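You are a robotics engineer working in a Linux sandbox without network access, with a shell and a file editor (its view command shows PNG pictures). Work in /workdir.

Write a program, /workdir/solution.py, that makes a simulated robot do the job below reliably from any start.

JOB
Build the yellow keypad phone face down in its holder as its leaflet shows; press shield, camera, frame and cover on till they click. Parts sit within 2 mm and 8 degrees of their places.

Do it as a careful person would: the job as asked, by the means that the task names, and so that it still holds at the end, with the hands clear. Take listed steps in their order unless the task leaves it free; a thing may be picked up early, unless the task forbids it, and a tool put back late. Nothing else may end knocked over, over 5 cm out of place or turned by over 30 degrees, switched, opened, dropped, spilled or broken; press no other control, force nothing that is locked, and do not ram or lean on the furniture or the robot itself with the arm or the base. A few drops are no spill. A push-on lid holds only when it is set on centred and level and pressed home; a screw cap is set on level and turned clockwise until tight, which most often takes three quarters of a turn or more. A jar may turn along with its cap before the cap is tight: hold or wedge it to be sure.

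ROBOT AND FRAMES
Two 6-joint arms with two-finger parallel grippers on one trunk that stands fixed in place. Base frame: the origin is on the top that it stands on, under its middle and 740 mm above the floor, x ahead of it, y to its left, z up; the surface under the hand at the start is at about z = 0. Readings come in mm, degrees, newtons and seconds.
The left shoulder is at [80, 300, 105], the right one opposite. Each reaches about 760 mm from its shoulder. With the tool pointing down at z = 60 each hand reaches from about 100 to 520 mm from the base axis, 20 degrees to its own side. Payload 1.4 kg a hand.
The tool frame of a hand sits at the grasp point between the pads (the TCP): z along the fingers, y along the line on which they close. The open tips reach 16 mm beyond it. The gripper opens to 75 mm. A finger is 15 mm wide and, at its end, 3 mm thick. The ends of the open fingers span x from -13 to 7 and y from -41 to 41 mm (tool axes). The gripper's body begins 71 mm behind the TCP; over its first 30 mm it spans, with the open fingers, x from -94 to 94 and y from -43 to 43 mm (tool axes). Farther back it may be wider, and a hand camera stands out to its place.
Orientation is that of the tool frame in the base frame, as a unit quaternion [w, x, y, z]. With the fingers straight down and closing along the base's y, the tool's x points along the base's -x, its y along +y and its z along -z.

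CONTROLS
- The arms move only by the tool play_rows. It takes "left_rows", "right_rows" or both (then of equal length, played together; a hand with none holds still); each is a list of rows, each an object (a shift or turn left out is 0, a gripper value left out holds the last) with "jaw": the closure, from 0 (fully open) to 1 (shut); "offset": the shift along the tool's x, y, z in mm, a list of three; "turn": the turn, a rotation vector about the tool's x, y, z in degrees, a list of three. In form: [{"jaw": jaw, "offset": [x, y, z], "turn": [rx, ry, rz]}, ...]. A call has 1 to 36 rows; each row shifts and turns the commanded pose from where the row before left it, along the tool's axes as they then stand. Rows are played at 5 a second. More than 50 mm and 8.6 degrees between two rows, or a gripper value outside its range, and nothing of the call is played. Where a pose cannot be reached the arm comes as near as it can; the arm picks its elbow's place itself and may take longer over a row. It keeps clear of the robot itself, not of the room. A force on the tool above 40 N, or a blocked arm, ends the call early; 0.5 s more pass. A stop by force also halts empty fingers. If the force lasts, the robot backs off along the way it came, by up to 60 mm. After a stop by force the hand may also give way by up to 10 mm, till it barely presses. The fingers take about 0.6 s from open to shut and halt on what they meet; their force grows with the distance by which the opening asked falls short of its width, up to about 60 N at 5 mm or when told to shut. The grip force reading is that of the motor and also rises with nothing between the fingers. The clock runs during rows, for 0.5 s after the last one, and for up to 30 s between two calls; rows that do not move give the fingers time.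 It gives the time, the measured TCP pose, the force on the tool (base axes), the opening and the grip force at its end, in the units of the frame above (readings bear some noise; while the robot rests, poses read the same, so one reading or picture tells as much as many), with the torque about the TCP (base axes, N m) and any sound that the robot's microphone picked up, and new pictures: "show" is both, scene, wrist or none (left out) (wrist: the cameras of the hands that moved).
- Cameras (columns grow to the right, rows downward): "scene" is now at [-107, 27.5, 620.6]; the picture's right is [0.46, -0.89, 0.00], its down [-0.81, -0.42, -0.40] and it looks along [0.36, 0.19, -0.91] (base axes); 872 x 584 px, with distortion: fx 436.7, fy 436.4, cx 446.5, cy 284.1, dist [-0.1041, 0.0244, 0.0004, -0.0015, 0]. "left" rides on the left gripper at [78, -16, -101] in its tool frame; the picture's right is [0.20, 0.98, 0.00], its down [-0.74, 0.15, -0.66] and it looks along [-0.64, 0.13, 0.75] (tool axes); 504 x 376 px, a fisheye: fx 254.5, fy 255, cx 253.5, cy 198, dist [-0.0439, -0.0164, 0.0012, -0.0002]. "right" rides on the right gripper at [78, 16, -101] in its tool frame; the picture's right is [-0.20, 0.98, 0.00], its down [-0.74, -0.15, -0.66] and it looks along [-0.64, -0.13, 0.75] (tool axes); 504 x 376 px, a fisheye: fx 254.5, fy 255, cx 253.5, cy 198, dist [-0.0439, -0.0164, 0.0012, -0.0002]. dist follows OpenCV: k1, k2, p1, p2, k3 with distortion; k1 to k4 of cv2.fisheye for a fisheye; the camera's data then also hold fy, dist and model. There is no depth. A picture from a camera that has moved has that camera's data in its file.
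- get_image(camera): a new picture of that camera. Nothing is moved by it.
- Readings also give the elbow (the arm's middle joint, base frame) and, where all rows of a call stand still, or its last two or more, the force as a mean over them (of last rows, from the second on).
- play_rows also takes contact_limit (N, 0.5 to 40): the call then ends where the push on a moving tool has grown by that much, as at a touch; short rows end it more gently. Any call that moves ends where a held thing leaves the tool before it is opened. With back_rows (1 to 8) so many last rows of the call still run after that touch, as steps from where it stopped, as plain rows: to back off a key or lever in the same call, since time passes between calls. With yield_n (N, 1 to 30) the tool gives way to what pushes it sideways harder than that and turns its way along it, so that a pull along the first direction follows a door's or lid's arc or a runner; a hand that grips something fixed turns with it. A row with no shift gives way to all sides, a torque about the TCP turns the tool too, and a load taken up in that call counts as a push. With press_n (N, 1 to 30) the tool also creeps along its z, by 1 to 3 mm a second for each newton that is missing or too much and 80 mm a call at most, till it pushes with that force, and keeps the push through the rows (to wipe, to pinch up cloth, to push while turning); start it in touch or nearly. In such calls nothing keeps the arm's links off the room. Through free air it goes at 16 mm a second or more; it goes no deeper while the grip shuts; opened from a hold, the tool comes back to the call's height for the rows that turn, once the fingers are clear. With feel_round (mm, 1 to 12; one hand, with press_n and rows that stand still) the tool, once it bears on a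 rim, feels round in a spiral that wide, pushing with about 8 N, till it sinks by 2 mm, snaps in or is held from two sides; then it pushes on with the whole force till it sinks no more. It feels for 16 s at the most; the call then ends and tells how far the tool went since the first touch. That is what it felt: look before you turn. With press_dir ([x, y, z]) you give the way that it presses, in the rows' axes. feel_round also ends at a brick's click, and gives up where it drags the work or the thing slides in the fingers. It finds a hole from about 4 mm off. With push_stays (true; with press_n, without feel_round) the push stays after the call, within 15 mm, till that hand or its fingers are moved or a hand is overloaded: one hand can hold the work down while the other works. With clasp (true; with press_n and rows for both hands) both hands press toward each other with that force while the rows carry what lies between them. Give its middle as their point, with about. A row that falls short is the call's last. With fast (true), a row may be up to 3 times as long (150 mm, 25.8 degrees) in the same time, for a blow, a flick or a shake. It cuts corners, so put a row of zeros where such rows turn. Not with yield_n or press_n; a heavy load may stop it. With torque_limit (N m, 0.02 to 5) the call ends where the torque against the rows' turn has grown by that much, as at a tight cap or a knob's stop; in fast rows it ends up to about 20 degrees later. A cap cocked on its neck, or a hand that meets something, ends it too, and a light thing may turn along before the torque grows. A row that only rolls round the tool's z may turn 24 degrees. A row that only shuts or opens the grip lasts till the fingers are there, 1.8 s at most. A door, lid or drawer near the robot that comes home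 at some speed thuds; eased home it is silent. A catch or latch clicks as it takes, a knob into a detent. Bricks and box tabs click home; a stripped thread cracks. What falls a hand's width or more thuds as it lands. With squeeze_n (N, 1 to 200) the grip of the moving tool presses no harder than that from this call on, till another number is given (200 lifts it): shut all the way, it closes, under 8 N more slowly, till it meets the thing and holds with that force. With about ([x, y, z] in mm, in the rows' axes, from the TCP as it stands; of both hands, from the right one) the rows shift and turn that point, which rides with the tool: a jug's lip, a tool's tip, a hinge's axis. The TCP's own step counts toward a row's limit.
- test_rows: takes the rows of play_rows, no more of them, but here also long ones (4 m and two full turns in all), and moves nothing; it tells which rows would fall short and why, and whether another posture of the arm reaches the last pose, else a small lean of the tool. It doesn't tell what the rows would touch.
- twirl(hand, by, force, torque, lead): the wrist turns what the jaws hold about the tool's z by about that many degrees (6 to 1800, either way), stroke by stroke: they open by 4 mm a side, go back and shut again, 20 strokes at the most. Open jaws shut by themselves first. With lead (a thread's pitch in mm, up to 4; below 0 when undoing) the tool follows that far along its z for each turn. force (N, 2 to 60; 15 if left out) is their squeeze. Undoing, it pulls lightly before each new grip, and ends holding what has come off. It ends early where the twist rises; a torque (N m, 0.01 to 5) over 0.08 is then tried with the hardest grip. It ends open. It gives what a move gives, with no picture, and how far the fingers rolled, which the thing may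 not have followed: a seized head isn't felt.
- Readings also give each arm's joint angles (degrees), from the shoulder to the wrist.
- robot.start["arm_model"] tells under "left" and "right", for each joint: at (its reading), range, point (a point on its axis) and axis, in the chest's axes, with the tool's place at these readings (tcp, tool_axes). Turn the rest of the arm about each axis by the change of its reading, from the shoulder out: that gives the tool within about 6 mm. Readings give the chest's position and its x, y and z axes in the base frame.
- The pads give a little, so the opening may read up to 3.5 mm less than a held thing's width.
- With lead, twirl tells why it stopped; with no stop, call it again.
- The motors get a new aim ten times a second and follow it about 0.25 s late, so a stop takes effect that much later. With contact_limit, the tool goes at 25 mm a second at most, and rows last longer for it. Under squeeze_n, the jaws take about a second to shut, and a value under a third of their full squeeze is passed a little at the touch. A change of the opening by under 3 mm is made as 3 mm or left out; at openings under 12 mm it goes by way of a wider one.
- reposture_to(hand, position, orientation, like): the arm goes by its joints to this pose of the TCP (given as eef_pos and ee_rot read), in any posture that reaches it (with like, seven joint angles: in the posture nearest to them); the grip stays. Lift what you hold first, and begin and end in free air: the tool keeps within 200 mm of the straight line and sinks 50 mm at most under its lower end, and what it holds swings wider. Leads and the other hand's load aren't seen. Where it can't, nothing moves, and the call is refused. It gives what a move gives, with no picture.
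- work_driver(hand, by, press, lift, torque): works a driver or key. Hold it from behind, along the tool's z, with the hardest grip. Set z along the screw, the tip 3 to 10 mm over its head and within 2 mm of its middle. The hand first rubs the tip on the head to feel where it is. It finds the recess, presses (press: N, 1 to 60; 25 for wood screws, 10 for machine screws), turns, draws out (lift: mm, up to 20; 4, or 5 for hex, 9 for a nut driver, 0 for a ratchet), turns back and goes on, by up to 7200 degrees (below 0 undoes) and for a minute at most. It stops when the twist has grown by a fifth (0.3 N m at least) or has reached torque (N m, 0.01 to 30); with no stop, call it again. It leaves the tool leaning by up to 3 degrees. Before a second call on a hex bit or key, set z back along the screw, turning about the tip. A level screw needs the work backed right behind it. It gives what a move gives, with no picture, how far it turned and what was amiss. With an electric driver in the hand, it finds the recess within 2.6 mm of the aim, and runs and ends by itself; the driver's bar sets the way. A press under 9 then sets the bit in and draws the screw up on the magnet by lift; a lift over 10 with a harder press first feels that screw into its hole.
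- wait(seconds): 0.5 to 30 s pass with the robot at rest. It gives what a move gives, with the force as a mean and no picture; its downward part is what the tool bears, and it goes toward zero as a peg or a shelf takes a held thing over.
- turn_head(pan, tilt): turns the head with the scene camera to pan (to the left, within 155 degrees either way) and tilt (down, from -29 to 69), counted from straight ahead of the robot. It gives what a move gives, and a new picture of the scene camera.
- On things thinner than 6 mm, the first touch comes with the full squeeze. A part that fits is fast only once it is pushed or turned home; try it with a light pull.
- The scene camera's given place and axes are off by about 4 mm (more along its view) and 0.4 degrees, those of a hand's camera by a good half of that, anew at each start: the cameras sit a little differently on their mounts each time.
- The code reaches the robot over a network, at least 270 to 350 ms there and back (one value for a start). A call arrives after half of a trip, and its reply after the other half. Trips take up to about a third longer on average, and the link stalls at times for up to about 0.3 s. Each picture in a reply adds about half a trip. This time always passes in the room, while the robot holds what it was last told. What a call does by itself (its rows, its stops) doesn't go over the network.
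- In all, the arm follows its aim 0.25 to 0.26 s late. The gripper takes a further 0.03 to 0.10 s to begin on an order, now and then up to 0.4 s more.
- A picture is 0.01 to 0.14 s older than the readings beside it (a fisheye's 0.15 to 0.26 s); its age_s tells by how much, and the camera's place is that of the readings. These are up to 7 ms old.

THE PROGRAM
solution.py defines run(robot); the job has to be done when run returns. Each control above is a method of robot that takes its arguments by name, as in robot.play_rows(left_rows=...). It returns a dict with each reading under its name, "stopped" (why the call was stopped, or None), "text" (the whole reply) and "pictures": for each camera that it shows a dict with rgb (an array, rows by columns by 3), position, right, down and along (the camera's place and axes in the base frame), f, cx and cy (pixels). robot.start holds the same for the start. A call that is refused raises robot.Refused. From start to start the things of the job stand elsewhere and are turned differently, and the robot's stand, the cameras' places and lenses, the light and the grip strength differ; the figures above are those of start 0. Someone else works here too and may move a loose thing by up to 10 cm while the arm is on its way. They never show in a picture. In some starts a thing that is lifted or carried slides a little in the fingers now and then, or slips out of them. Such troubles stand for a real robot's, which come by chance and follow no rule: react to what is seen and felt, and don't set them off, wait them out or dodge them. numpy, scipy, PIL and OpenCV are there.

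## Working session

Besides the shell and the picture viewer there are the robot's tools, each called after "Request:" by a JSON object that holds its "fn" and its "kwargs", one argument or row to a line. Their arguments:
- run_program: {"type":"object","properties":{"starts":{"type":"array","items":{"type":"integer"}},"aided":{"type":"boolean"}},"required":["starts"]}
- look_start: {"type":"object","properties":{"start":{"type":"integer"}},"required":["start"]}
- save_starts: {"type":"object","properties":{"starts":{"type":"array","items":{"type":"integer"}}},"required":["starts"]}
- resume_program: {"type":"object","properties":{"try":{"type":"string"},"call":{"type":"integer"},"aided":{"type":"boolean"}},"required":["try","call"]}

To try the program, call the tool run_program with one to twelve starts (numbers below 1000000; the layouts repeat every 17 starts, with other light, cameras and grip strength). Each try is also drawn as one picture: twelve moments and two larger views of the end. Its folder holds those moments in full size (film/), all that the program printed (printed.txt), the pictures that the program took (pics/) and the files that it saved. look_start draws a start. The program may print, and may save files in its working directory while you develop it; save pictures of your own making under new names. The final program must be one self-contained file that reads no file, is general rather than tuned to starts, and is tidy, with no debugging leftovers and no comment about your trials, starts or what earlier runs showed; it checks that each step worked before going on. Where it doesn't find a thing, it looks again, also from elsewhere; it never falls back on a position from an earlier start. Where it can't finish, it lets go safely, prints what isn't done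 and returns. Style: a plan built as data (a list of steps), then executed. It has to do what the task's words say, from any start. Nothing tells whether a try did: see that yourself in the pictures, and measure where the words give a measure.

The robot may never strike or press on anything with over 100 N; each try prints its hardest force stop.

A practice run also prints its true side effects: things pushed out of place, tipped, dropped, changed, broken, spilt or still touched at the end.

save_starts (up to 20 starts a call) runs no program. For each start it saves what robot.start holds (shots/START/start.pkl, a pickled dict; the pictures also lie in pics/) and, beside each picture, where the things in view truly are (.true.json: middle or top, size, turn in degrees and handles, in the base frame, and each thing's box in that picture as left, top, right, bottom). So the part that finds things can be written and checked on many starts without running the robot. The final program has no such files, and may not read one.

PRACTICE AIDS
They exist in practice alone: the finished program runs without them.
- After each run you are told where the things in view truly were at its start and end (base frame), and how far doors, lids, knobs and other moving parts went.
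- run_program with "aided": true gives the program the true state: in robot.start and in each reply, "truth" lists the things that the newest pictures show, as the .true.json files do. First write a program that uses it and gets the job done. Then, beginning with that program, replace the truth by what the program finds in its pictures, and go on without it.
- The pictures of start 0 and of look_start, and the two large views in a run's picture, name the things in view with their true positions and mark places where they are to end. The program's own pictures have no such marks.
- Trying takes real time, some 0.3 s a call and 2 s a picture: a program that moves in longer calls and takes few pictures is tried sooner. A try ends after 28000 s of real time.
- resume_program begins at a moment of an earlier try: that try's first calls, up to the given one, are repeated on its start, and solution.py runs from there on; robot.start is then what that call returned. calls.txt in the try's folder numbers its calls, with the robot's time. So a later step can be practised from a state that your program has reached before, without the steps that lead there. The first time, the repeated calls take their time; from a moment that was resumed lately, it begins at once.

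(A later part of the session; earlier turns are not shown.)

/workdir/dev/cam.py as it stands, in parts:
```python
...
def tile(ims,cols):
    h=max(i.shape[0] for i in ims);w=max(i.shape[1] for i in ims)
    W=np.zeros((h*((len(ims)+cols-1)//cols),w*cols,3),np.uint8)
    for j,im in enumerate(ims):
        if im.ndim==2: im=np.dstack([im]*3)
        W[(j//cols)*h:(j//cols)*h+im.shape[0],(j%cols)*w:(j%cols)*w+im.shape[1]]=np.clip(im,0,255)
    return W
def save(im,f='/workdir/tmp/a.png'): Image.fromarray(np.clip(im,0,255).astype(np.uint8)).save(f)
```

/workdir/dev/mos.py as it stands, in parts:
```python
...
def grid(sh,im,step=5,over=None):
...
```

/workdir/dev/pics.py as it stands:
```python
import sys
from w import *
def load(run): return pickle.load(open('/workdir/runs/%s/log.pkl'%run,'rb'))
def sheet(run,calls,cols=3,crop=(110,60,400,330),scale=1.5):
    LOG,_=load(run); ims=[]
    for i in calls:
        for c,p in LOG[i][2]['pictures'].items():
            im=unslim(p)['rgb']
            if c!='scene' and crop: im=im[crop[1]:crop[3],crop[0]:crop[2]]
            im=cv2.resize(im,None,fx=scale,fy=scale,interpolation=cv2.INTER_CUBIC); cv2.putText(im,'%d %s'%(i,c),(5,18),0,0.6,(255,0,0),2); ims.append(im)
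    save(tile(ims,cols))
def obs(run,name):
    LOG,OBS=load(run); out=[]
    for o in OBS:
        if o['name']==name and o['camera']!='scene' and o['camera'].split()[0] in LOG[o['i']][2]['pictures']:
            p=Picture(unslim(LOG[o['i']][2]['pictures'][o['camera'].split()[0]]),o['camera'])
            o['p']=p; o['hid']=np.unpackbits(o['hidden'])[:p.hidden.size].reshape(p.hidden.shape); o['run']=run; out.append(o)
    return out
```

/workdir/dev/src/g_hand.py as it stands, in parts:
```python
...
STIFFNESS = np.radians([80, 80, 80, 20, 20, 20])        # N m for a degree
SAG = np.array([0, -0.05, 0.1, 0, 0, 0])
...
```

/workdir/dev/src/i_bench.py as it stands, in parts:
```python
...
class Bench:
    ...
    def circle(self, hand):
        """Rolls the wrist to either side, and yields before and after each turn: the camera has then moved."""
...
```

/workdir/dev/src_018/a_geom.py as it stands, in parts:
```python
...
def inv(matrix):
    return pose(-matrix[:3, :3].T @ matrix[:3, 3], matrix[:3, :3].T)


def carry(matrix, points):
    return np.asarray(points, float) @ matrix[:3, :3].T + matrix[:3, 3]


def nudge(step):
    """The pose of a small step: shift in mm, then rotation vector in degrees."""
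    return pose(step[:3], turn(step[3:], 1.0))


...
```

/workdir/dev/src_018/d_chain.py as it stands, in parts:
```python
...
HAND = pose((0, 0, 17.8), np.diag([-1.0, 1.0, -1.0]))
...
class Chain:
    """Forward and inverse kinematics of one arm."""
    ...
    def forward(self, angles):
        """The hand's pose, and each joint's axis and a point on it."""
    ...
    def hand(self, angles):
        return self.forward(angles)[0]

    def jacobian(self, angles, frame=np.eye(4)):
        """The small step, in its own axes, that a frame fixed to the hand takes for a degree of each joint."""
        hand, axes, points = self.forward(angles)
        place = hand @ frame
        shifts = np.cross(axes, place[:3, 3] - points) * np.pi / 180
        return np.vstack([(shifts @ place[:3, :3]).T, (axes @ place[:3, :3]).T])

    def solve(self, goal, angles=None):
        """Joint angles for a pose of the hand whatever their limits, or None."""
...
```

```bash
cd /workdir/dev; cat > d2.py <<'E'
from pics import *
run,a,b=sys.argv[1],int(sys.argv[2]),int(sys.argv[3])
LOG,OBS=load(run); st=LOG[0][2]
for side in('left','right'):
    ch=Chain(st,side); cmd=ch.hand(ch.rest-SAG)@inv(HAND); ang=ch.rest; aim=ang-SAG
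    for i,(n,k,o) in enumerate(LOG[:b+1]):
        rows=k.get(side+'_rows')
        if n!='play_rows' or not rows: continue
        aims=[]
        for r in rows:
            cmd=cmd@nudge(np.r_[r.get('offset',[0,0,0]),r.get('turn',[0,0,0])]); 
            if i>=a-1: 
                aim=ch.solve(cmd@HAND,aim if i>=a else np.array(o[side+'_joint angles'])[ch.joints]); aims.append(aim)
        new=np.array(o[side+'_joint angles'])[ch.joints]
        if i>=a: print(i,side[0],len(rows),'moved',new-ang,'edge-was',aims[max(-2,-len(aims))]-ang,'end-new',aims[-1]-new,np.array(o[side+'_eef_pos']),o[side+'_contact_force'],o[side+'_width'])
        ang=new
        if o['stopped'] or 'out of reach' in o['text']: cmd=ch.hand(new-SAG)@inv(HAND)
E
python d2.py 020_start1 236 275
```

```text
236 r 12 moved [ 25.3  36.6 -59.5  21.1  -0.2  20.7] edge-was [ 25.35  36.9  -59.46  20.8    0.09  21.02] end-new [ 0.04  0.82 -0.38  0.08  0.29  0.32] [379.5  -9.1  77.3] [-4.0, -3.3, -0.9] 6.1
237 r 5 moved [ 0.2 -0.2  5.6 -5.2  0.2  0.2] edge-was [ 0.49 -1.62  6.1  -5.61  0.61  0.59] end-new [-0.1  -1.16  0.11 -0.03 -0.04 -0.09] [378.3  -8.1  54.6] [4.4, 2.4, 1.2] 6.1
238 r 4 moved [-0.2  0.   0.   0.1 -0.2  0. ] edge-was [-0.55  0.38 -1.29  0.98 -0.56 -0.12] end-new [-0.01  0.01 -0.91  0.51  0.09 -0.13] [378.4  -9.3  54.4] [-1.9, -1.1, -1.7] 6.1
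239 r 4 moved [ 0.   0.  -0.2  0.   0.3  0. ] edge-was [-0.02 -0.27 -0.35 -0.48  0.75 -0.11] end-new [-0.02 -0.26 -0.16  0.04  0.05 -0.11] [379.7  -9.3  55.1] [-3.1, -3.1, -1.5] 6.1
240 r 4 moved [ 0.1  0.  -0.1  0.3  0.3  0. ] edge-was [-0.01 -0.25 -0.38  0.79  0.55 -0.11] end-new [-0.11 -0.27 -0.27 -0.07 -0.17 -0.11] [379.3 -10.2  55.6] [-2.4, -2.6, -1.6] 6.1
241 r 4 moved [-0.1 -0.1  0.  -0.4 -0.1  0. ] edge-was [-0.05 -0.28 -0.37 -0.57 -0.54 -0.11] end-new [ 0.05 -0.18 -0.36  0.32 -0.08 -0.1 ] [381.1  -9.1  56. ] [2.2, 3.1, -0.6] 6.1
242 r 4 moved [ 0.   0.   0.   0.2 -0.2  0. ] edge-was [-0.03 -0.24 -0.4   0.8  -0.56 -0.09] end-new [-0.03 -0.24 -0.4   0.19  0.02 -0.11] [379.8  -9.3  56.2] [1.4, 0.6, -0.5] 6.1
243 r 10 moved [0.1 1.1 0.  0.  0.  0. ] edge-was [-0.02  2.27 -0.39  0.18 -0.03 -0.11] end-new [-0.12  1.17 -0.39  0.18 -0.03 -0.11] [378.9  -9.1  48.4] [-2.0, -1.1, 1.8] 6.1
244 r 5 moved [-0.1 -0.1 -0.1  0.3 -0.3  0. ] edge-was [-0.57 -0.39 -1.27  0.81 -0.77 -0.62] end-new [-0.13 -0.77 -0.58  0.12 -0.12 -0.14] [378.1 -10.1  49.8] [1.1, 2.3, -0.2] 6.1
245 r 4 moved [ 0.   0.   0.  -0.3  0.1  0. ] edge-was [-0.08 -0.42 -0.43 -0.41  0.6  -0.11] end-new [-0.08 -0.43 -0.41  0.27  0.12 -0.11] [379.   -9.5  49.8] [-1.0, -0.4, -1.7] 6.1
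246 r 4 moved [-0.1 -0.1  0.   0.1  0.   0. ] edge-was [-0.06 -0.46 -0.4   0.69  0.59 -0.12] end-new [ 0.04 -0.35 -0.42  0.23  0.16 -0.12] [379.   -9.9  50.3] [1.6, 1.2, 0.6] 6.1
247 r 4 moved [0.1 0.1 0.  0.1 0.3 0. ] edge-was [-0.02 -0.41 -0.41  0.2   0.64 -0.12] end-new [-0.12 -0.51 -0.42  0.11 -0.15 -0.12] [379.5 -10.3  50. ] [-1.5, -1.2, -1.5] 6.1
248 r 4 moved [-0.1 -0.1 -0.1 -0.1 -0.3  0. ] edge-was [-0.07 -0.44 -0.5   0.13 -0.58 -0.11] end-new [ 0.02 -0.34 -0.39  0.23  0.14 -0.12] [379.5  -9.6  50.7] [-0.3, -0.1, 0.4] 6.1
249 r 4 moved [ 0.1  0.  -0.2  0.2  0.2 -0.1] edge-was [-0.03 -0.42 -0.41  0.18  0.54 -0.11] end-new [-0.12 -0.41 -0.23 -0.01 -0.04 -0.01] [379.7  -9.9  51.4] [-0.1, -0.9, -0.3] 6.1
250 r 4 moved [-0.1  0.  -0.3  0.5  0.   0. ] edge-was [-0.08 -0.4  -0.41  0.63  0.02 -0.12] end-new [ 0.03 -0.39 -0.13 -0.22  0.02 -0.12] [379.5 -11.   52.9] [-3.5, -2.9, -0.7] 6.1
251 r 4 moved [0.1 0.  0.  0.  0.  0.1] edge-was [-0.08 -0.41 -0.44 -0.37 -0.51 -0.13] end-new [-0.18 -0.42 -0.41 -0.13 -0.16 -0.23] [379.3 -10.3  53.1] [0.3, 0.2, -0.8] 6.1
252 r 4 moved [-0.1  0.   0.  -0.5  0.  -0.1] edge-was [-0.1  -0.43 -0.46 -0.47 -0.03 -0.13] end-new [ 0.   -0.44 -0.42  0.29 -0.03 -0.02] [381.   -9.1  53.2] [2.0, 2.2, -0.2] 6.1
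253 r 9 moved [ 0.   0.5 -0.1 -0.1 -0.1  0. ] edge-was [-0.02  1.66 -0.45  0.08 -0.06 -0.12] end-new [-0.02  1.16 -0.35  0.18  0.04 -0.12] [381.   -8.9  49.7] [-0.4, -0.1, 0.0] 6.1
254 r 5 moved [ 0.1 -0.1  0.2  0.5 -0.3  0.1] edge-was [-0.51 -0.85  0.65  0.44 -0.84 -0.14] end-new [-0.24 -1.11 -0.23 -0.26 -0.13 -0.24] [377.8  -9.3  49.7] [-2.5, -1.9, -2.1] 6.1
255 r 4 moved [ 0.1  0.  -0.1 -0.1  0.1  0. ] edge-was [-0.1  -0.62 -0.36 -0.35  0.61 -0.12] end-new [-0.2  -0.61 -0.28 -0.14  0.08 -0.12] [377.9  -8.5  50.5] [3.1, 2.0, 0.3] 6.1
256 r 4 moved [-0.1 -0.1  0.  -0.3  0.  -0.1] edge-was [-0.08 -0.69 -0.34 -0.33  0.73 -0.12] end-new [ 0.02 -0.58 -0.37  0.15  0.26 -0.01] [379.7  -8.4  50.4] [1.6, 1.0, 0.2] 6.1
257 r 4 moved [ 0.   0.  -0.1  0.1  0.3  0. ] edge-was [-0.11 -0.61 -0.34  0.31  0.73 -0.12] end-new [-0.12 -0.61 -0.23  0.1  -0.13 -0.12] [380.3  -9.4  50.9] [2.3, 2.7, 0.2] 6.1
258 r 4 moved [-0.1  0.   0.   0.2 -0.2  0.1] edge-was [-0.14 -0.64 -0.34  0.34 -0.65 -0.12] end-new [-0.04 -0.64 -0.34  0.02  0.04 -0.22] [379.5  -9.7  51.1] [0.8, 0.9, -0.7] 6.1
259 r 4 moved [ 0.   0.   0.   0.   0.  -0.1] edge-was [-0.09 -0.63 -0.34 -0.14  0.01 -0.12] end-new [-0.1  -0.62 -0.35 -0.03  0.01 -0.02] [379.5  -9.8  51.1] [-0.5, -1.3, -1.1] 6.1
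260 r 8 moved [ 0.   0.5 -0.1  0.   0.   0. ] edge-was [-0.09  1.22 -0.32  0.01  0.02 -0.11] end-new [-0.09  0.72 -0.22  0.01  0.02 -0.11] [379.6  -9.9  48.4] [-2.6, -1.1, 1.1] 6.1
261 r 5 moved [-0.2 -1.   0.8 -0.5 -0.4 -0.1] edge-was [-0.65 -1.45  0.64 -0.16 -0.78 -0.68] end-new [-0.02 -0.57 -0.93  0.48  0.12 -0.1 ] [379.3 -10.3  52.2] [3.1, 2.6, 0.5] 6.1
262 r 4 moved [ 0.   0.   0.   0.1 -0.4  0. ] edge-was [-0.07 -0.66 -0.5   0.01 -0.75 -0.11] end-new [-0.07 -0.66 -0.48 -0.01  0.1  -0.12] [378.7  -8.9  52.4] [1.0, 2.9, -0.3] 6.1
263 r 8 moved [ 0.   0.3 -0.3  0.   0.   0. ] edge-was [-0.03  1.43 -0.59  0.04  0.05 -0.09] end-new [-0.03  1.13 -0.29  0.04  0.05 -0.09] [379.3  -8.4  51.4] [0.2, -0.4, 0.5] 6.1
264 r 5 moved [ 0.  -0.1 -0.2  0.4  0.5  0.2] edge-was [ 0.49 -0.9   0.13  0.29  0.92  0.51] end-new [ 0.08 -0.95 -0.29 -0.21 -0.01 -0.17] [380.  -10.4  52.7] [-3.7, -2.1, -1.7] 6.1
265 r 4 moved [ 0.   0.  -0.4  0.1 -0.1  0. ] edge-was [-0.05 -0.77 -0.47 -0.02 -0.56 -0.12] end-new [-0.05 -0.75 -0.1  -0.1  -0.05 -0.12] [380.5  -9.2  54.6] [-1.3, 0.0, -0.7] 6.1
266 r 4 moved [ 0.  -0.1 -0.4  0.  -0.2  0. ] edge-was [-0.01 -0.81 -0.46  0.37 -0.5  -0.12] end-new [-0.01 -0.7  -0.06  0.27  0.13 -0.12] [381.6  -8.   56.6] [0.5, 0.3, 0.2] 6.1
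267 r 4 moved [0.  0.  0.  0.4 0.1 0. ] edge-was [-0.05 -0.77 -0.45  0.64  0.64 -0.13] end-new [-0.05 -0.76 -0.46  0.07  0.13 -0.13] [380.5  -9.   57. ] [-0.5, -0.5, -1.3] 6.1
268 r 4 moved [ 0.  -0.2  0.1 -0.1  0.   0. ] edge-was [-0.03 -0.79 -0.47  0.43  0.07 -0.13] end-new [-0.03 -0.58 -0.6   0.37  0.07 -0.13] [380.5  -9.   58.1] [0.0, 0.9, -0.1] 6.1
269 r 4 moved [ 0.   0.  -0.1  0.1  0.   0. ] edge-was [-0.02 -0.8  -0.48  0.58  0.07 -0.13] end-new [-0.03 -0.83 -0.33  0.19  0.07 -0.13] [380.3  -8.9  58.2] [-2.1, -0.3, -1.5] 6.1
270 r 4 moved [0. 0. 0. 0. 0. 0.] edge-was [-0.   -0.78 -0.42  0.57  0.06 -0.13] end-new [-0.   -0.76 -0.45  0.33  0.07 -0.12] [380.3  -8.9  58.5] [0.9, -0.6, -0.9] 6.1
271 r 4 moved [ 0.  -0.1  0.   0.1  0.   0. ] edge-was [-0.01 -0.8  -0.46  0.66  0.06 -0.14] end-new [-0.01 -0.71 -0.43  0.25  0.06 -0.14] [380.6  -9.2  59. ] [0.4, -0.1, -1.5] 6.1
272 r 4 moved [ 0.  -0.1  0.   0.1  0.   0. ] edge-was [-0.05 -0.74 -0.5   0.62  0.09 -0.13] end-new [-0.05 -0.67 -0.48  0.2   0.08 -0.12] [380.3  -9.6  59.5] [-1.4, -1.0, -1.7] 6.1
273 r 11 moved [0.1 1.4 0.1 0.  0.1 0. ] edge-was [-0.07  2.29 -0.42  0.19  0.09 -0.13] end-new [-0.17  0.89 -0.52  0.19 -0.01 -0.13] [378.7  -9.8  49.7] [-2.2, -2.1, -0.5] 6.1
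274 r 2 moved [ 0.  -0.1 -0.1  0.  -0.1  0. ] edge-was [-0.03 -0.5  -0.5   0.18  0.06 -0.13] end-new [-0.03 -0.4  -0.4   0.18  0.16 -0.13] [378.8  -9.4  50.2] [1.1, 0.0, -0.8] 6.1
275 r 2 moved [0.1 0.  0.  0.  0.  0. ] edge-was [-0.03 -0.4  -0.4   0.18  0.16 -0.13] end-new [-0.13 -0.4  -0.4   0.18  0.16 -0.13] [378.3  -8.9  50.4] [0.1, 0.3, -1.5] 12.2
```

```bash
cd /workdir/dev; cat > d3.py <<'E'
from pics import *
import multiprocessing as mp
def job(run):
    LOG,OBS=load(run); st=LOG[0][2]; out=[]
    for side in('left','right'):
        ch=Chain(st,side); cmd=ch.hand(ch.rest-SAG)@inv(HAND); ang=ch.rest; t0=0
        for i,(n,k,o) in enumerate(LOG):
            rows=k.get(side+'_rows')
            if n!='play_rows' or not rows: continue
            cs=[]
            for r in rows: cmd=cmd@nudge(np.r_[r.get('offset',[0,0,0]),r.get('turn',[0,0,0])]); cs.append(cmd)
            new=np.array(o[side+'_joint angles'])[ch.joints]
            miss = carry(HAND @ inv(ch.hand(new)), o[side + "_eef_pos"]); new = new + np.linalg.pinv(ch.jacobian(new, inv(HAND))[:3]) @ miss
            aims=[ch.solve(c@HAND,new) for c in cs[-7:]]
            if all(a is not None for a in aims): out.append(dict(run=run,side=side,i=i,was=ang,new=new,aims=np.array(aims),n=len(rows),pos=np.array(o[side+'_eef_pos']),f=o[side+'_contact_force'],t=o['time'],dt=o['time']-t0,jaw='jaw' in rows[0],stopped=o['stopped']))
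            ang=new; t0=o['time']
            if o['stopped'] or 'out of reach' in o['text']: break
    return out
if __name__=='__main__':
    with mp.Pool(2) as P: D=sum(P.map(job,[f'020_start{s}' for s in(0,1,2,8,14)],1),[])
    pickle.dump(D,open('db/drives.pkl','wb')); print(len(D))
    LOG,_=load('020_start1'); print(LOG[237][1],LOG[237][2]['text'],LOG[238][1])
E
python d3.py; cat > d4.py <<'E'
from w import *
import matplotlib; matplotlib.use('Agg'); import matplotlib.pyplot as plt
D=pickle.load(open('db/drives.pkl','rb'))
fig,ax=plt.subplots(2,6,figsize=(22,10))
for j in range(6):
    for r,run in enumerate(('020_start1','020_start0')):
        E=[d for d in D if d['n']>=4 and d['run']==run and np.abs(d['aims'][-2]-d['aims'][-4]).max()<0.02 and np.abs(d['aims'][-2]-d['aims'][-1]).max()>0.02]
        x=np.array([(d['aims'][-2]-d['was'])[j] for d in E]); y=np.array([(d['aims'][-2]-d['new'])[j] for d in E])
        ax[r,j].scatter(np.clip(x,-3.9,3.9)+np.random.rand(len(x))*0.3*(abs(x)>3.9),y,s=6,c=[d['i'] for d in E]); ax[r,j].set_ylim(-2,2); ax[r,j].grid(); ax[r,j].set_title(f'{run} j{j}')
plt.tight_layout(); plt.savefig('../tmp/a.png',dpi=70)
E
python d4.py
```

```text
2400
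{'right_rows': [{'offset': [1.5, 1.9, 5.3], 'turn': [-0.75, -1.3, -0.16]}, {'offset': [0.9, -0.2, 5.4], 'turn': [-0.08, -0.17, 0.03]}, {'offset': [0.0, -0.0, -0.0], 'turn': [0.0, 0.0, 0.0]}, {'offset': [0.0, -0.0, -0.0], 'turn': [0.0, 0.0, 0.0]}, {'offset': [-1.0, -1.6, -0.0], 'turn': [-0.16, 0.48, -0.1]}], 'show': 'wrist'} time: 741.9
left_eef_pos: [242.0, 474.1, 163.2]
left_ee_rot: [0.182, -0.356, 0.914, 0.068]
left_contact_force: [-0.4, 0.8, -0.7]
left_wrist_torque: [0.0, -0.01, 0.04]
left_width: 74.9
left_grasp_force: 0.0
left_joint angles: [-44.1, -14.8, 0.0, 109.0, 63.5, 89.1, -1.3]
left_elbow: [25.9, 266.9, 360.0]
right_eef_pos: [378.3, -8.1, 54.6]
right_ee_rot: [0.023, 0.002, 1.0, 0.004]
right_contact_force: [4.4, 2.4, 1.2]
right_wrist_torque: [0.04, 0.03, -0.04]
right_width: 6.1
right_grasp_force: 20.3
right_joint angles: [39.3, 43.9, 0.0, 59.6, 74.2, 91.3, 39.5]
right_elbow: [217.1, -170.9, 294.9]
right joints allow a turn about the tool's z of: [80.0, -160.0]
chest position: [0.1, 0.1, 105.0]
chest axes: [[1.0, 0.0, 0.0], [0.0, 1.0, 0.0], [0.0, 0.0, 1.0]]
head pan, tilt: [0.0, 61.9] {'right_rows': [{'offset': [-1.3, -1.3, 4.9], 'turn': [0.35, 1.2, 0.4]}, {'offset': [-0.0, -0.0, 0.0], 'turn': [0.0, -0.0, -0.0]}, {'offset': [-0.0, -0.0, 0.0], 'turn': [0.0, -0.0, -0.0]}, {'offset': [0.7, 1.1, -0.8], 'turn': [0.1, -0.56, -0.35]}], 'show': 'wrist'}Traceback (most recent call last):
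  File "/workdir/dev/d4.py", line 2, in <module>
    import matplotlib; matplotlib.use('Agg'); import matplotlib.pyplot as plt
    ^^^^^^^^^^^^^^^^^
ModuleNotFoundError: No module named 'matplotlib'
```

View /workdir/tmp/a.png

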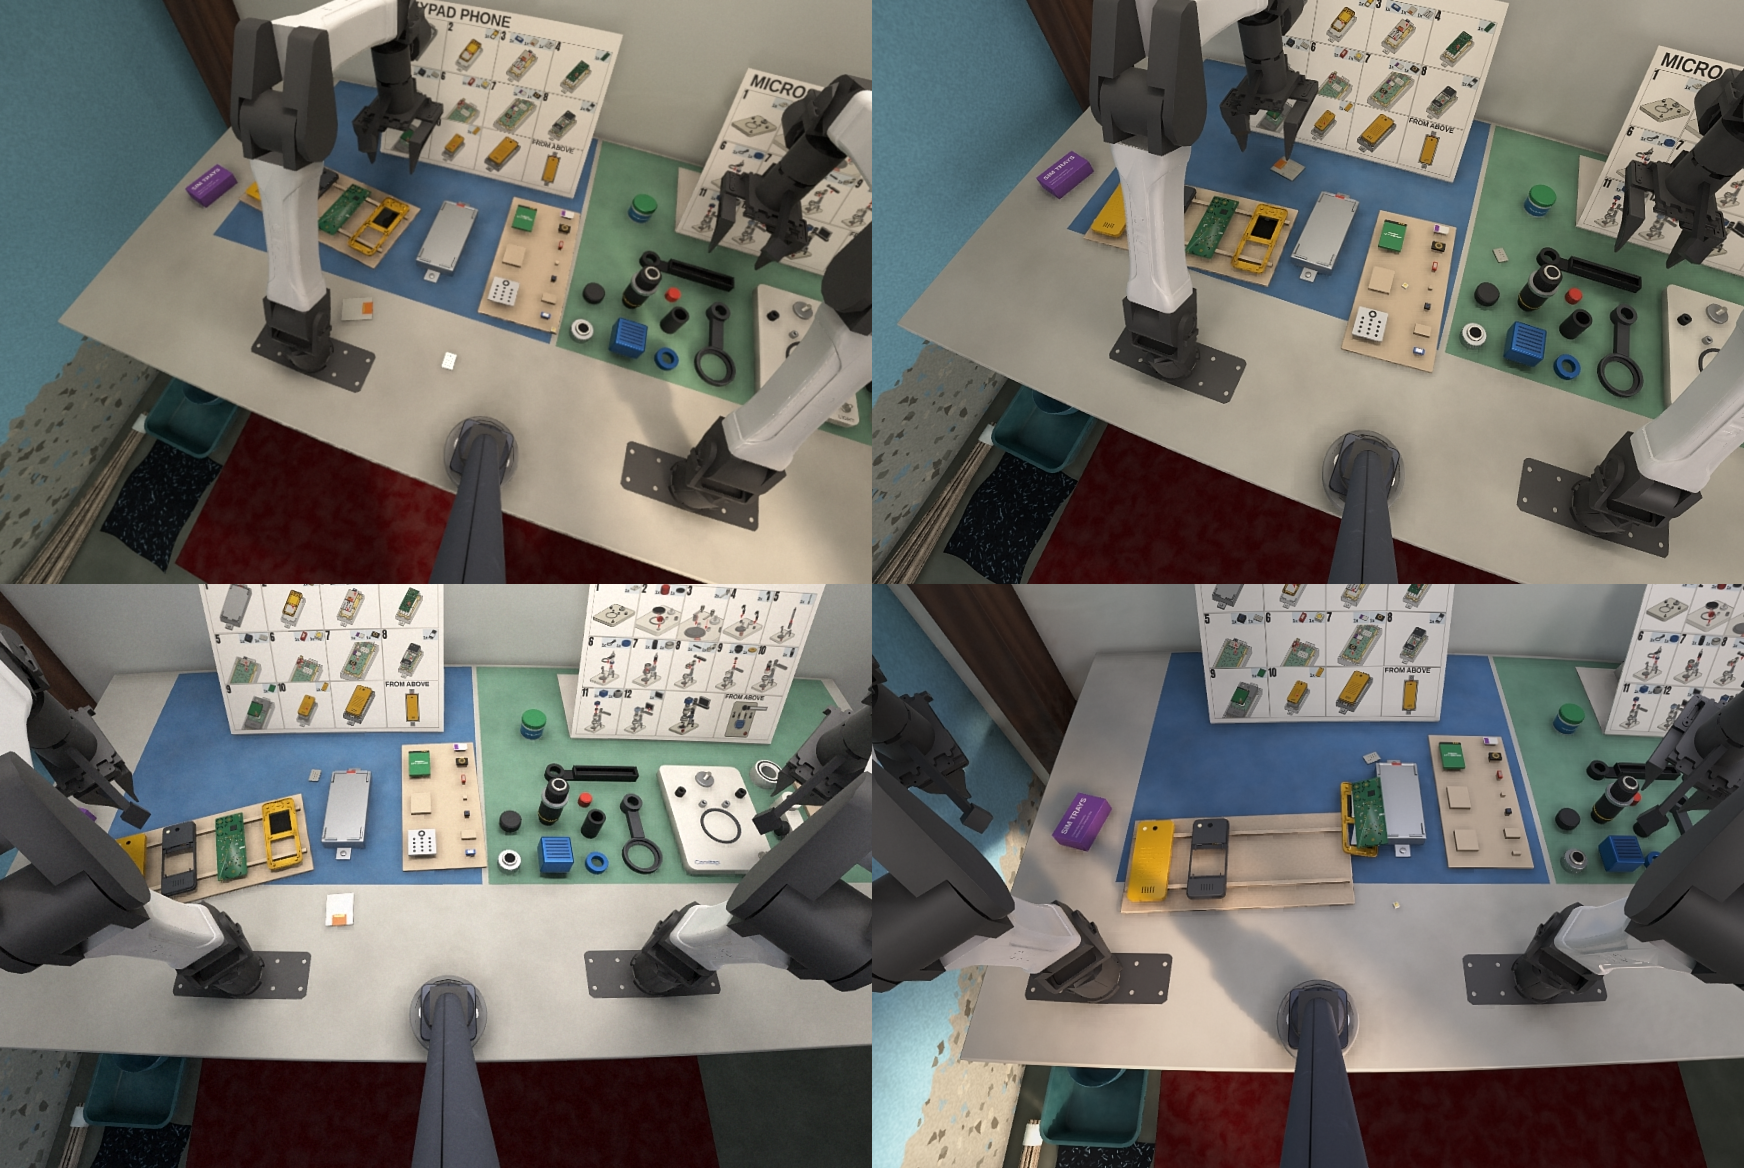

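```bash
cd /workdir/dev; cat > plot.py <<'E'
import numpy as np, cv2
def panel(x,y,xr,yr,title='',c=None,size=(300,300),step=(1,0.5)):
    im=np.full((size[1],size[0],3),255,np.uint8); X=lambda v:int((v-xr[0])/(xr[1]-xr[0])*size[0]); Y=lambda v:int((yr[1]-v)/(yr[1]-yr[0])*size[1])
    for v in np.arange(np.ceil(xr[0]/step[0])*step[0],xr[1],step[0]): cv2.line(im,(X(v),0),(X(v),size[1]),(120,)*3 if abs(v)<1e-6 else (220,)*3)
    for v in np.arange(np.ceil(yr[0]/step[1])*step[1],yr[1],step[1]): cv2.line(im,(0,Y(v)),(size[0],Y(v)),(120,)*3 if abs(v)<1e-6 else (220,)*3)
    for i,(a,b) in enumerate(zip(x,y)): cv2.circle(im,(X(a),Y(b)),1,(200,0,0) if c is None else c[i],-1)
    cv2.putText(im,title,(4,14),0,0.45,(0,0,0),1); cv2.rectangle(im,(0,0),(size[0]-1,size[1]-1),(0,0,0)); return im
E
cat > d4.py <<'E'
from w import *
from plot import *
D=pickle.load(open('db/drives.pkl','rb')); ims=[]
for run,side in(('020_start1','right'),('020_start0','left'),('020_start14','right')):
    for j in range(6):
        E=[d for d in D if d['n']>=4 and d['run']==run and d['side']==side and np.abs(d['aims'][-2]-d['aims'][-4]).max()<0.02 and np.abs(d['aims'][-2]-d['aims'][-1]).max()>0.02]
        x=np.array([(d['aims'][-2]-d['was'])[j] for d in E]); y=np.array([(d['aims'][-2]-d['new'])[j] for d in E])
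        ims.append(panel(np.clip(x,-3.5,3.5)+np.random.rand(len(x))*0.4*np.sign(x)*(abs(x)>3.5),y,(-4,4),(-2,2),f'{run} {side} j{j}',[(200,0,0) if d['n']==4 else (0,0,220) for d in E]))
save(tile(ims,6))
E
python d4.py
```

```text
(no output)
```

View /workdir/tmp/a.png

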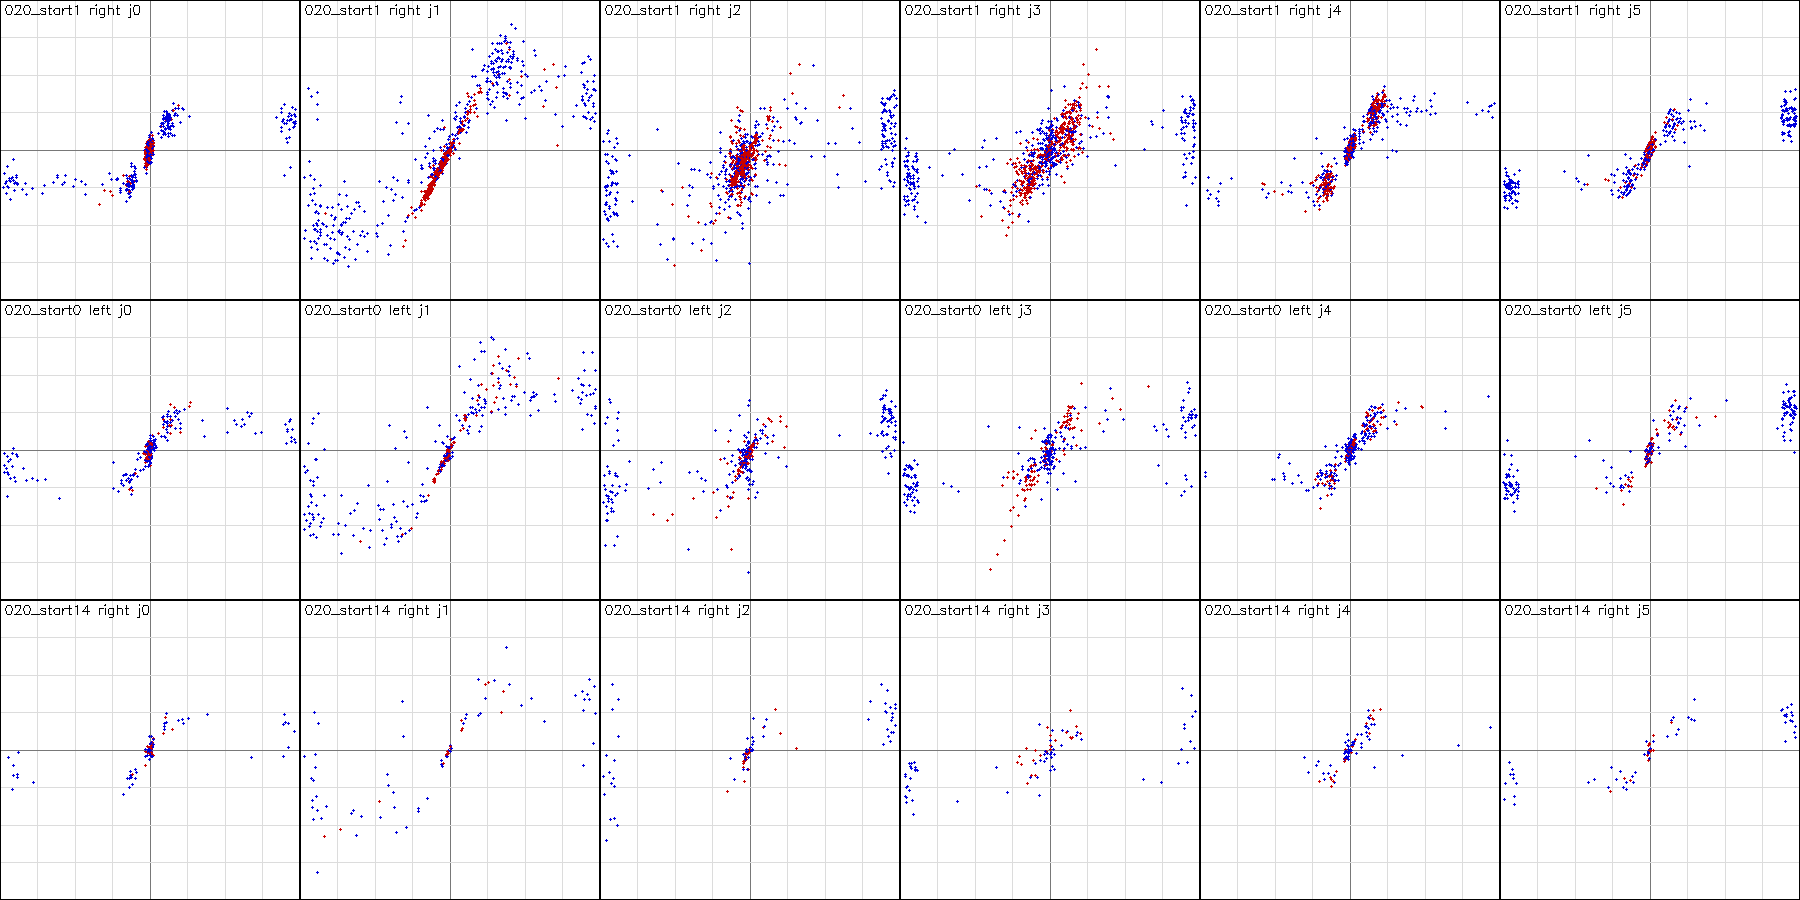

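```bash
cd /workdir/dev; cat > d4.py <<'E'
from w import *
from plot import *
D=pickle.load(open('db/drives.pkl','rb')); ims=[]
for run,side in(('020_start1','right'),('020_start0','left'),('020_start8','right')):
    A=[d for d in D if d['run']==run and d['side']==side]
    E=[(p,d) for p,d in zip(A,A[1:]) if d['n']==4 and np.abs(d['aims'][-2]-d['aims'][-4]).max()<0.02 and np.abs(d['aims'][-2]-d['was']).max()<1.5 and np.abs(d['aims'][-2]-d['aims'][-1]).max()>0.02]
    X=np.array([d['aims'][-2]-d['was'] for p,d in E]); M=np.array([d['new']-d['was'] for p,d in E]); P=np.array([p['aims'][-1]-d['was'] for p,d in E]); L=np.array([d['aims'][-1]-d['was'] for p,d in E])
    print(run,len(E),'moved std',M.std(0)); print(np.corrcoef(M.T).round(2))
    for a,b,t in((X[:,2],M[:,2],'cmd2 m2'),(X[:,3],M[:,2],'cmd3 m2'),(M[:,3],M[:,2],'m3 m2'),(X[:,3],M[:,3],'cmd3 m3'),(X[:,4],M[:,4],'cmd4 m4'),(X[:,1],M[:,1],'cmd1 m1')):
        ims.append(panel(a,b,(-1.5,1.5),(-1,1),run[4:]+' '+t,step=(0.5,0.25)))
    k=np.abs(X[:,3])<0.25; print('elbow move w/o wrist cmd',M[k,2].std(),M[k,3].std(),'with',M[~k,2].std())
    G=[(p,d) for p,d in zip(A,A[1:]) if d['jaw'] and d['n']==2]
    M=np.array([d['new']-d['was'] for p,d in G]); print('grip calls moved std',M.std(0),len(G))
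save(tile(ims,6))
E
python d4.py
```

```text
020_start1 402 moved std [0.07 0.06 0.23 0.31 0.14 0.05]
[[ 1.    0.04 -0.   -0.06  0.33  0.1 ]
 [ 0.04  1.   -0.34  0.2  -0.03 -0.1 ]
 [-0.   -0.34  1.   -0.47  0.03 -0.01]
 [-0.06  0.2  -0.47  1.   -0.03 -0.  ]
 [ 0.33 -0.03  0.03 -0.03  1.    0.08]
 [ 0.1  -0.1  -0.01 -0.    0.08  1.  ]]
elbow move w/o wrist cmd 0.14550470965187748 0.12863528507609717 with 0.2500913765720195
grip calls moved std [0.05 0.08 0.16 0.19 0.09 0.04] 56
020_start0 100 moved std [0.08 0.12 0.2  0.24 0.17 0.15]
[[ 1.    0.11  0.06 -0.03  0.44  0.04]
 [ 0.11  1.    0.03 -0.07  0.02  0.23]
 [ 0.06  0.03  1.   -0.64  0.08  0.08]
 [-0.03 -0.07 -0.64  1.   -0.08 -0.06]
 [ 0.44  0.02  0.08 -0.08  1.    0.16]
 [ 0.04  0.23  0.08 -0.06  0.16  1.  ]]
elbow move w/o wrist cmd 0.16026581007497695 0.09446175100330403 with 0.20959809275106767
grip calls moved std [0.05 0.06 0.1  0.14 0.07 0.04] 35
020_start8 65 moved std [0.07 0.08 0.12 0.29 0.19 0.09]
[[ 1.    0.15 -0.3   0.11  0.39 -0.12]
 [ 0.15  1.   -0.58  0.53 -0.04 -0.43]
 [-0.3  -0.58  1.   -0.68 -0.01  0.09]
 [ 0.11  0.53 -0.68  1.   -0.11 -0.24]
 [ 0.39 -0.04 -0.01 -0.11  1.    0.23]
 [-0.12 -0.43  0.09 -0.24  0.23  1.  ]]
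elbow move w/o wrist cmd 0.09203714790197082 0.14943109856927367 with 0.12353125251581895
grip calls moved std [0.05 0.07 0.05 0.09 0.02 0.04] 18
```

View /workdir/tmp/a.png

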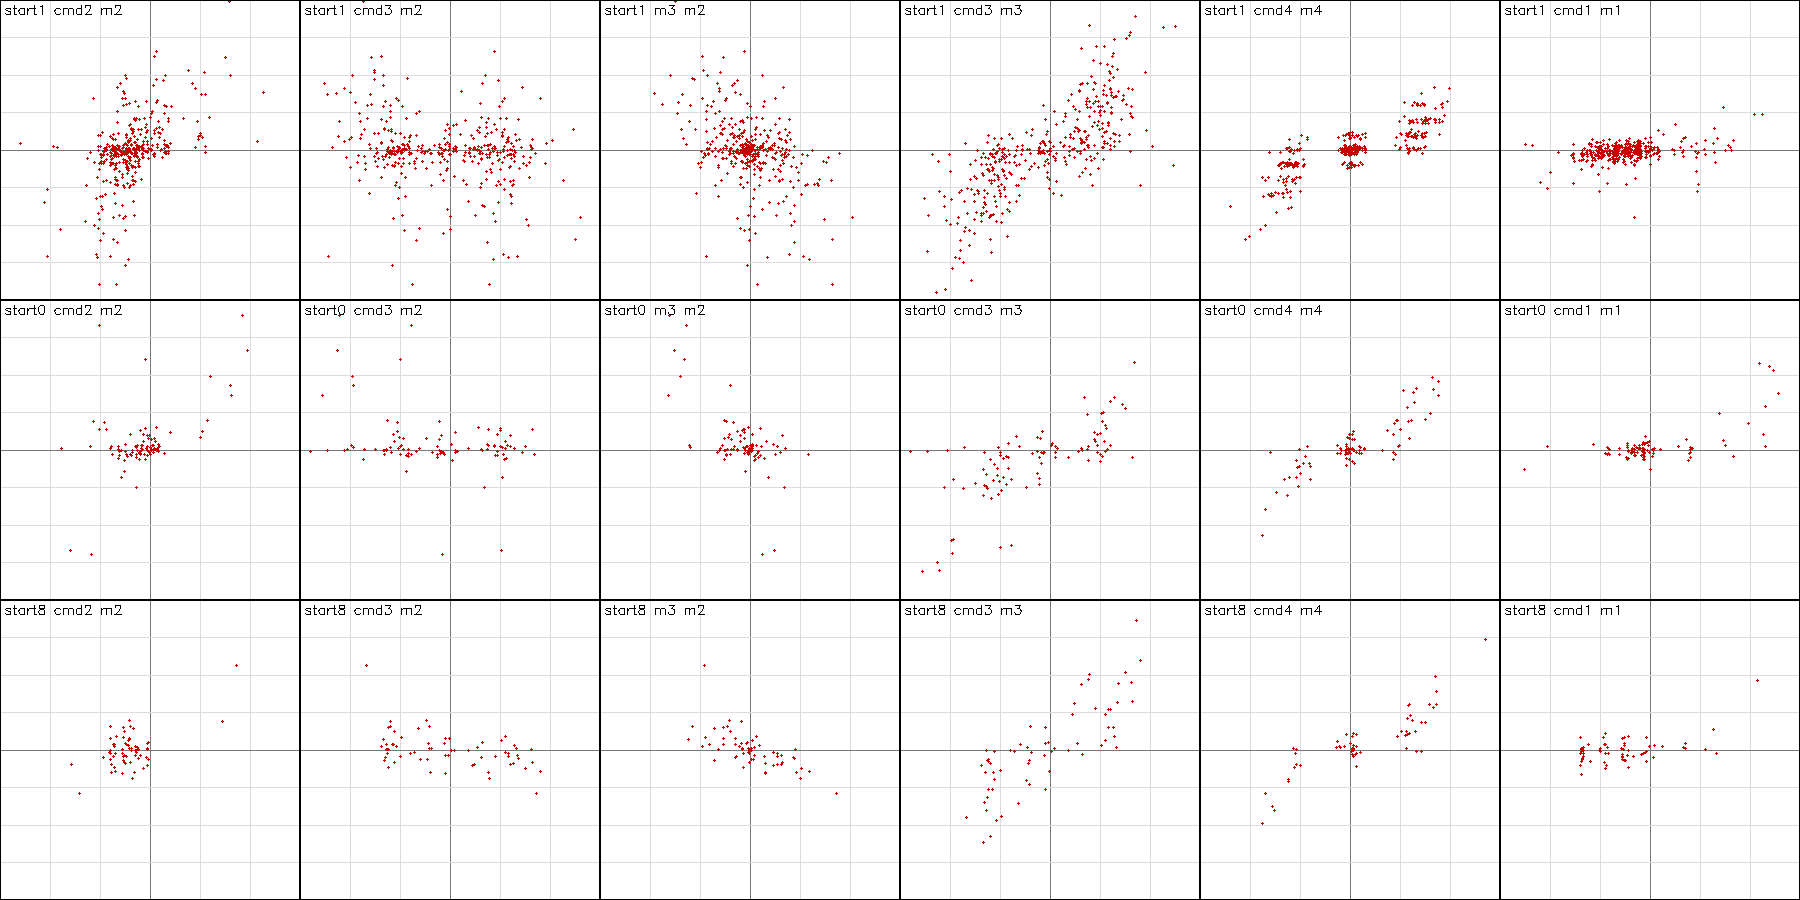

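```bash
cd /workdir/dev; cat > d5.py <<'E'
from pics import *
from plot import *
D=pickle.load(open('db/drives.pkl','rb')); ims=[]
for run,side in(('020_start1','right'),('020_start0','left')):
    LOG,_=load(run); ch=Chain(LOG[0][2],side)
    A=[d for d in D if d['run']==run and d['side']==side]
    for d in A:
        o=LOG[d['i']][2]; H,ax,pt=ch.forward(d['new']); tcp=(H@inv(HAND))[:3,3]
        F=np.array(o[side+'_contact_force']); M=np.array(o[side+'_wrist_torque'])
        tau=np.cross(ax,tcp-pt)@F/1000+ax@M; d['e']=-tau/STIFFNESS; d['r']=d['aims'][-1]-d['new']
    E=[d for d in A if d['n']<=5]
    e=np.array([d['e'] for d in E]); r=np.array([d['r'] for d in E])
    for j in range(6): ims.append(panel(r[:,j],e[:,j],(-1.5,1.5),(-1.5,1.5),f'{run[4:]} j{j} mine/torque',step=(.5,.5)))
    print((e-r).mean(0),(e-r).std(0)); print(np.corrcoef((e-r).T).round(2))
    if side=='right':
        for d in A:
            if 236<=d['i']<=262: print(d['i'],d['n'],'%.1f'%d['dt'],'mine',d['r'],'torque',d['e'],'diff',d['e']-d['r'],'moved',d['new']-d['was'])
save(tile(ims,6))
E
python d5.py
```

```text
[ 0.04  0.2   0.26  0.43 -0.04  0.  ] [0.19 0.49 0.64 1.87 0.27 0.25]
[[ 1.    0.19  0.19  0.26 -0.65 -0.04]
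 [ 0.19  1.    0.64  0.78  0.14 -0.6 ]
 [ 0.19  0.64  1.    0.85  0.13 -0.69]
 [ 0.26  0.78  0.85  1.    0.12 -0.78]
 [-0.65  0.14  0.13  0.12  1.   -0.29]
 [-0.04 -0.6  -0.69 -0.78 -0.29  1.  ]]
236 12 3.5 mine [ 0.09  0.82 -0.42  0.1   0.27  0.32] torque [-0.08 -0.35 -0.93 -3.45 -0.1   0.42] diff [-0.17 -1.17 -0.52 -3.55 -0.37  0.1 ] moved [ 25.25  36.64 -59.49  21.08  -0.18  20.7 ]
237 5 2.9 mine [-0.11 -1.11  0.09 -0.03 -0.04 -0.09] torque [ 0.4   0.53  1.05  3.34 -0.24 -0.43] diff [ 0.51  1.64  0.96  3.37 -0.2  -0.34] moved [ 0.26 -0.25  5.59 -5.18  0.18  0.2 ]
238 4 2.8 mine [-0.01  0.01 -0.94  0.45  0.09 -0.13] torque [-0.16 -0.58 -0.65 -1.39  0.09  0.2 ] diff [-0.15 -0.59  0.28 -1.84  0.    0.33] moved [-0.21  0.02  0.04  0.13 -0.2  -0.  ]
239 4 2.6 mine [-0.03 -0.26 -0.18  0.01  0.05 -0.11] torque [ 0.06 -0.6  -1.   -2.92 -0.31  0.4 ] diff [ 0.09 -0.34 -0.82 -2.94 -0.35  0.51] moved [ 0.01  0.   -0.22 -0.02  0.3   0.  ]
240 4 2.7 mine [-0.08 -0.26 -0.27 -0.11 -0.18 -0.1 ] torque [ 0.09 -0.58 -0.85 -2.26 -0.31  0.36] diff [ 0.17 -0.32 -0.58 -2.15 -0.13  0.46] moved [ 0.06 -0.01 -0.1   0.31  0.31 -0.  ]
241 4 2.7 mine [ 0.07 -0.2  -0.35  0.33 -0.08 -0.1 ] torque [-0.24 -0.07  0.51  2.5   0.28 -0.44] diff [-0.31  0.13  0.85  2.16  0.36 -0.34] moved [-0.08 -0.06 -0.02 -0.45 -0.11  0.01]
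242 4 2.7 mine [-0.03 -0.26 -0.4   0.15  0.02 -0.1 ] torque [ 0.16 -0.11  0.16  1.01 -0.2  -0.11] diff [ 0.19  0.15  0.56  0.85 -0.22 -0.  ] moved [ 0.01 -0.02  0.03  0.24 -0.2  -0.  ]
243 10 3.8 mine [-0.12  1.17 -0.37  0.23 -0.04 -0.11] torque [-0.19  0.49 -0.06 -1.51  0.28  0.22] diff [-0.07 -0.68  0.31 -1.74  0.32  0.34] moved [ 0.1   1.11 -0.05 -0.07  0.    0.01]
244 5 3.3 mine [-0.08 -0.76 -0.59  0.07 -0.14 -0.13] torque [-0.3   0.01  0.34  1.51  0.51 -0.29] diff [-0.21  0.77  0.93  1.44  0.65 -0.16] moved [-0.14 -0.13 -0.04  0.38 -0.28 -0.01]
245 4 2.7 mine [-0.05 -0.38 -0.45  0.19  0.11 -0.1 ] torque [-0.12 -0.52 -0.44 -0.52  0.02  0.08] diff [-0.07 -0.15  0.02 -0.7  -0.09  0.18] moved [ 0.02 -0.03  0.01 -0.26  0.09 -0.  ]
246 4 3.0 mine [ 0.02 -0.34 -0.46  0.16  0.17 -0.11] torque [ 0.07  0.23  0.42  1.26 -0.01 -0.18] diff [ 0.05  0.57  0.88  1.09 -0.17 -0.07] moved [-0.05 -0.06  0.    0.08 -0.02  0.01]
247 4 2.8 mine [-0.08 -0.47 -0.38  0.12 -0.16 -0.12] torque [-0.04 -0.5  -0.55 -1.13 -0.08  0.15] diff [ 0.04 -0.02 -0.17 -1.25  0.08  0.27] moved [ 0.04  0.07 -0.08  0.03  0.32  0.  ]
248 4 2.9 mine [ 0.01 -0.34 -0.42  0.2   0.15 -0.12] torque [-0.03  0.12  0.03 -0.18  0.11 -0.02] diff [-0.04  0.46  0.45 -0.37 -0.04  0.1 ] moved [-0.05 -0.06 -0.04 -0.05 -0.32 -0.  ]
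249 4 2.8 mine [-0.08 -0.42 -0.25 -0.04 -0.05 -0.  ] torque [ 0.21 -0.12 -0.17 -0.46 -0.37  0.03] diff [ 0.29  0.3   0.08 -0.42 -0.32  0.03] moved [ 0.05  0.01 -0.2   0.19  0.22 -0.1 ]
250 4 3.0 mine [ 0.07 -0.39 -0.16 -0.27  0.01 -0.11] torque [-0.03 -0.37 -0.89 -3.06 -0.17  0.26] diff [-0.1   0.02 -0.73 -2.79 -0.18  0.36] moved [-0.1  -0.01 -0.3   0.51 -0.   -0.  ]
251 4 2.6 mine [-0.13 -0.4  -0.41 -0.14 -0.18 -0.22] torque [ 0.03 -0.22 -0.06  0.33 -0.01 -0.09] diff [0.16 0.18 0.35 0.47 0.17 0.14] moved [ 0.08 -0.01 -0.03 -0.03  0.01  0.1 ]
252 4 2.8 mine [-0.02 -0.38 -0.41  0.27 -0.02 -0.02] torque [-0.06  0.05  0.47  2.03  0.17 -0.39] diff [-0.04  0.43  0.88  1.76  0.19 -0.38] moved [-0.02 -0.04 -0.01 -0.48 -0.03 -0.1 ]
253 9 2.7 mine [-0.03  1.2  -0.37  0.14  0.04 -0.11] torque [-0.05 -0.05 -0.09 -0.38  0.07 -0.04] diff [-0.02 -1.24  0.28 -0.52  0.02  0.07] moved [-0.01  0.52 -0.07 -0.08 -0.09 -0.  ]
254 5 3.2 mine [-0.25 -1.12 -0.25 -0.27 -0.13 -0.24] torque [-0.13 -0.74 -0.87 -1.97 -0.11  0.41] diff [ 0.12  0.39 -0.63 -1.7   0.02  0.65] moved [ 0.1  -0.06  0.2   0.47 -0.3   0.1 ]
255 4 3.0 mine [-0.22 -0.55 -0.31 -0.21  0.09 -0.11] torque [ 0.19  0.22  0.67  2.45 -0.17 -0.25] diff [ 0.41  0.77  0.97  2.66 -0.26 -0.14] moved [ 0.11 -0.07 -0.09 -0.04  0.09 -0.01]
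256 4 3.0 mine [ 0.03 -0.61 -0.4   0.13  0.25 -0.01] torque [ 0.09  0.14  0.37  1.32 -0.1  -0.07] diff [ 0.06  0.75  0.77  1.19 -0.35 -0.07] moved [-0.13 -0.02  0.01 -0.35  0.01 -0.1 ]
257 4 2.8 mine [-0.08 -0.6  -0.28  0.04 -0.15 -0.11] torque [-0.13  0.17  0.61  2.32  0.35 -0.37] diff [-0.06  0.78  0.89  2.27  0.49 -0.26] moved [-0.03 -0.03 -0.09  0.14  0.31 -0.01]
258 4 2.8 mine [-0.05 -0.63 -0.39 -0.05  0.05 -0.22] torque [-0.04 -0.17  0.08  0.85  0.14 -0.12] diff [0.01 0.46 0.47 0.9  0.09 0.1 ] moved [-0.06 -0.    0.    0.21 -0.22  0.1 ]
259 4 2.7 mine [-0.1  -0.61 -0.4  -0.09  0.01 -0.01] torque [ 0.21 -0.39 -0.4  -0.81 -0.39  0.11] diff [ 0.31  0.22  0.   -0.72 -0.41  0.12] moved [-0.  -0.   0.   0.   0.  -0.1]
260 8 3.6 mine [-0.08  0.8  -0.26 -0.06  0.01 -0.1 ] torque [-0.28  0.23 -0.28 -1.89  0.32  0.11] diff [-0.2  -0.56 -0.02 -1.83  0.31  0.22] moved [-0.02  0.44 -0.12  0.02  0.   -0.  ]
261 5 3.2 mine [-0.04 -0.52 -0.99  0.38  0.12 -0.09] torque [ 0.05  0.29  0.77  2.7   0.04 -0.33] diff [ 0.09  0.8   1.75  2.33 -0.08 -0.24] moved [-0.17 -0.99  0.82 -0.48 -0.41 -0.1 ]
262 4 2.7 mine [-0.12 -0.65 -0.45  0.01  0.13 -0.12] torque [-0.45 -0.01  0.38  1.72  0.72 -0.39] diff [-0.32  0.64  0.82  1.71  0.59 -0.27] moved [ 0.03  0.04 -0.08 -0.03 -0.41  0.02]
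[ 0.01  0.01  0.12  0.1  -0.02  0.02] [0.17 0.38 0.42 1.24 0.3  0.17]
[[ 1.    0.03  0.13  0.11 -0.65  0.4 ]
 [ 0.03  1.    0.45  0.59  0.1  -0.24]
 [ 0.13  0.45  1.    0.75 -0.08 -0.3 ]
 [ 0.11  0.59  0.75  1.   -0.04 -0.36]
 [-0.65  0.1  -0.08 -0.04  1.   -0.29]
 [ 0.4  -0.24 -0.3  -0.36 -0.29  1.  ]]
```

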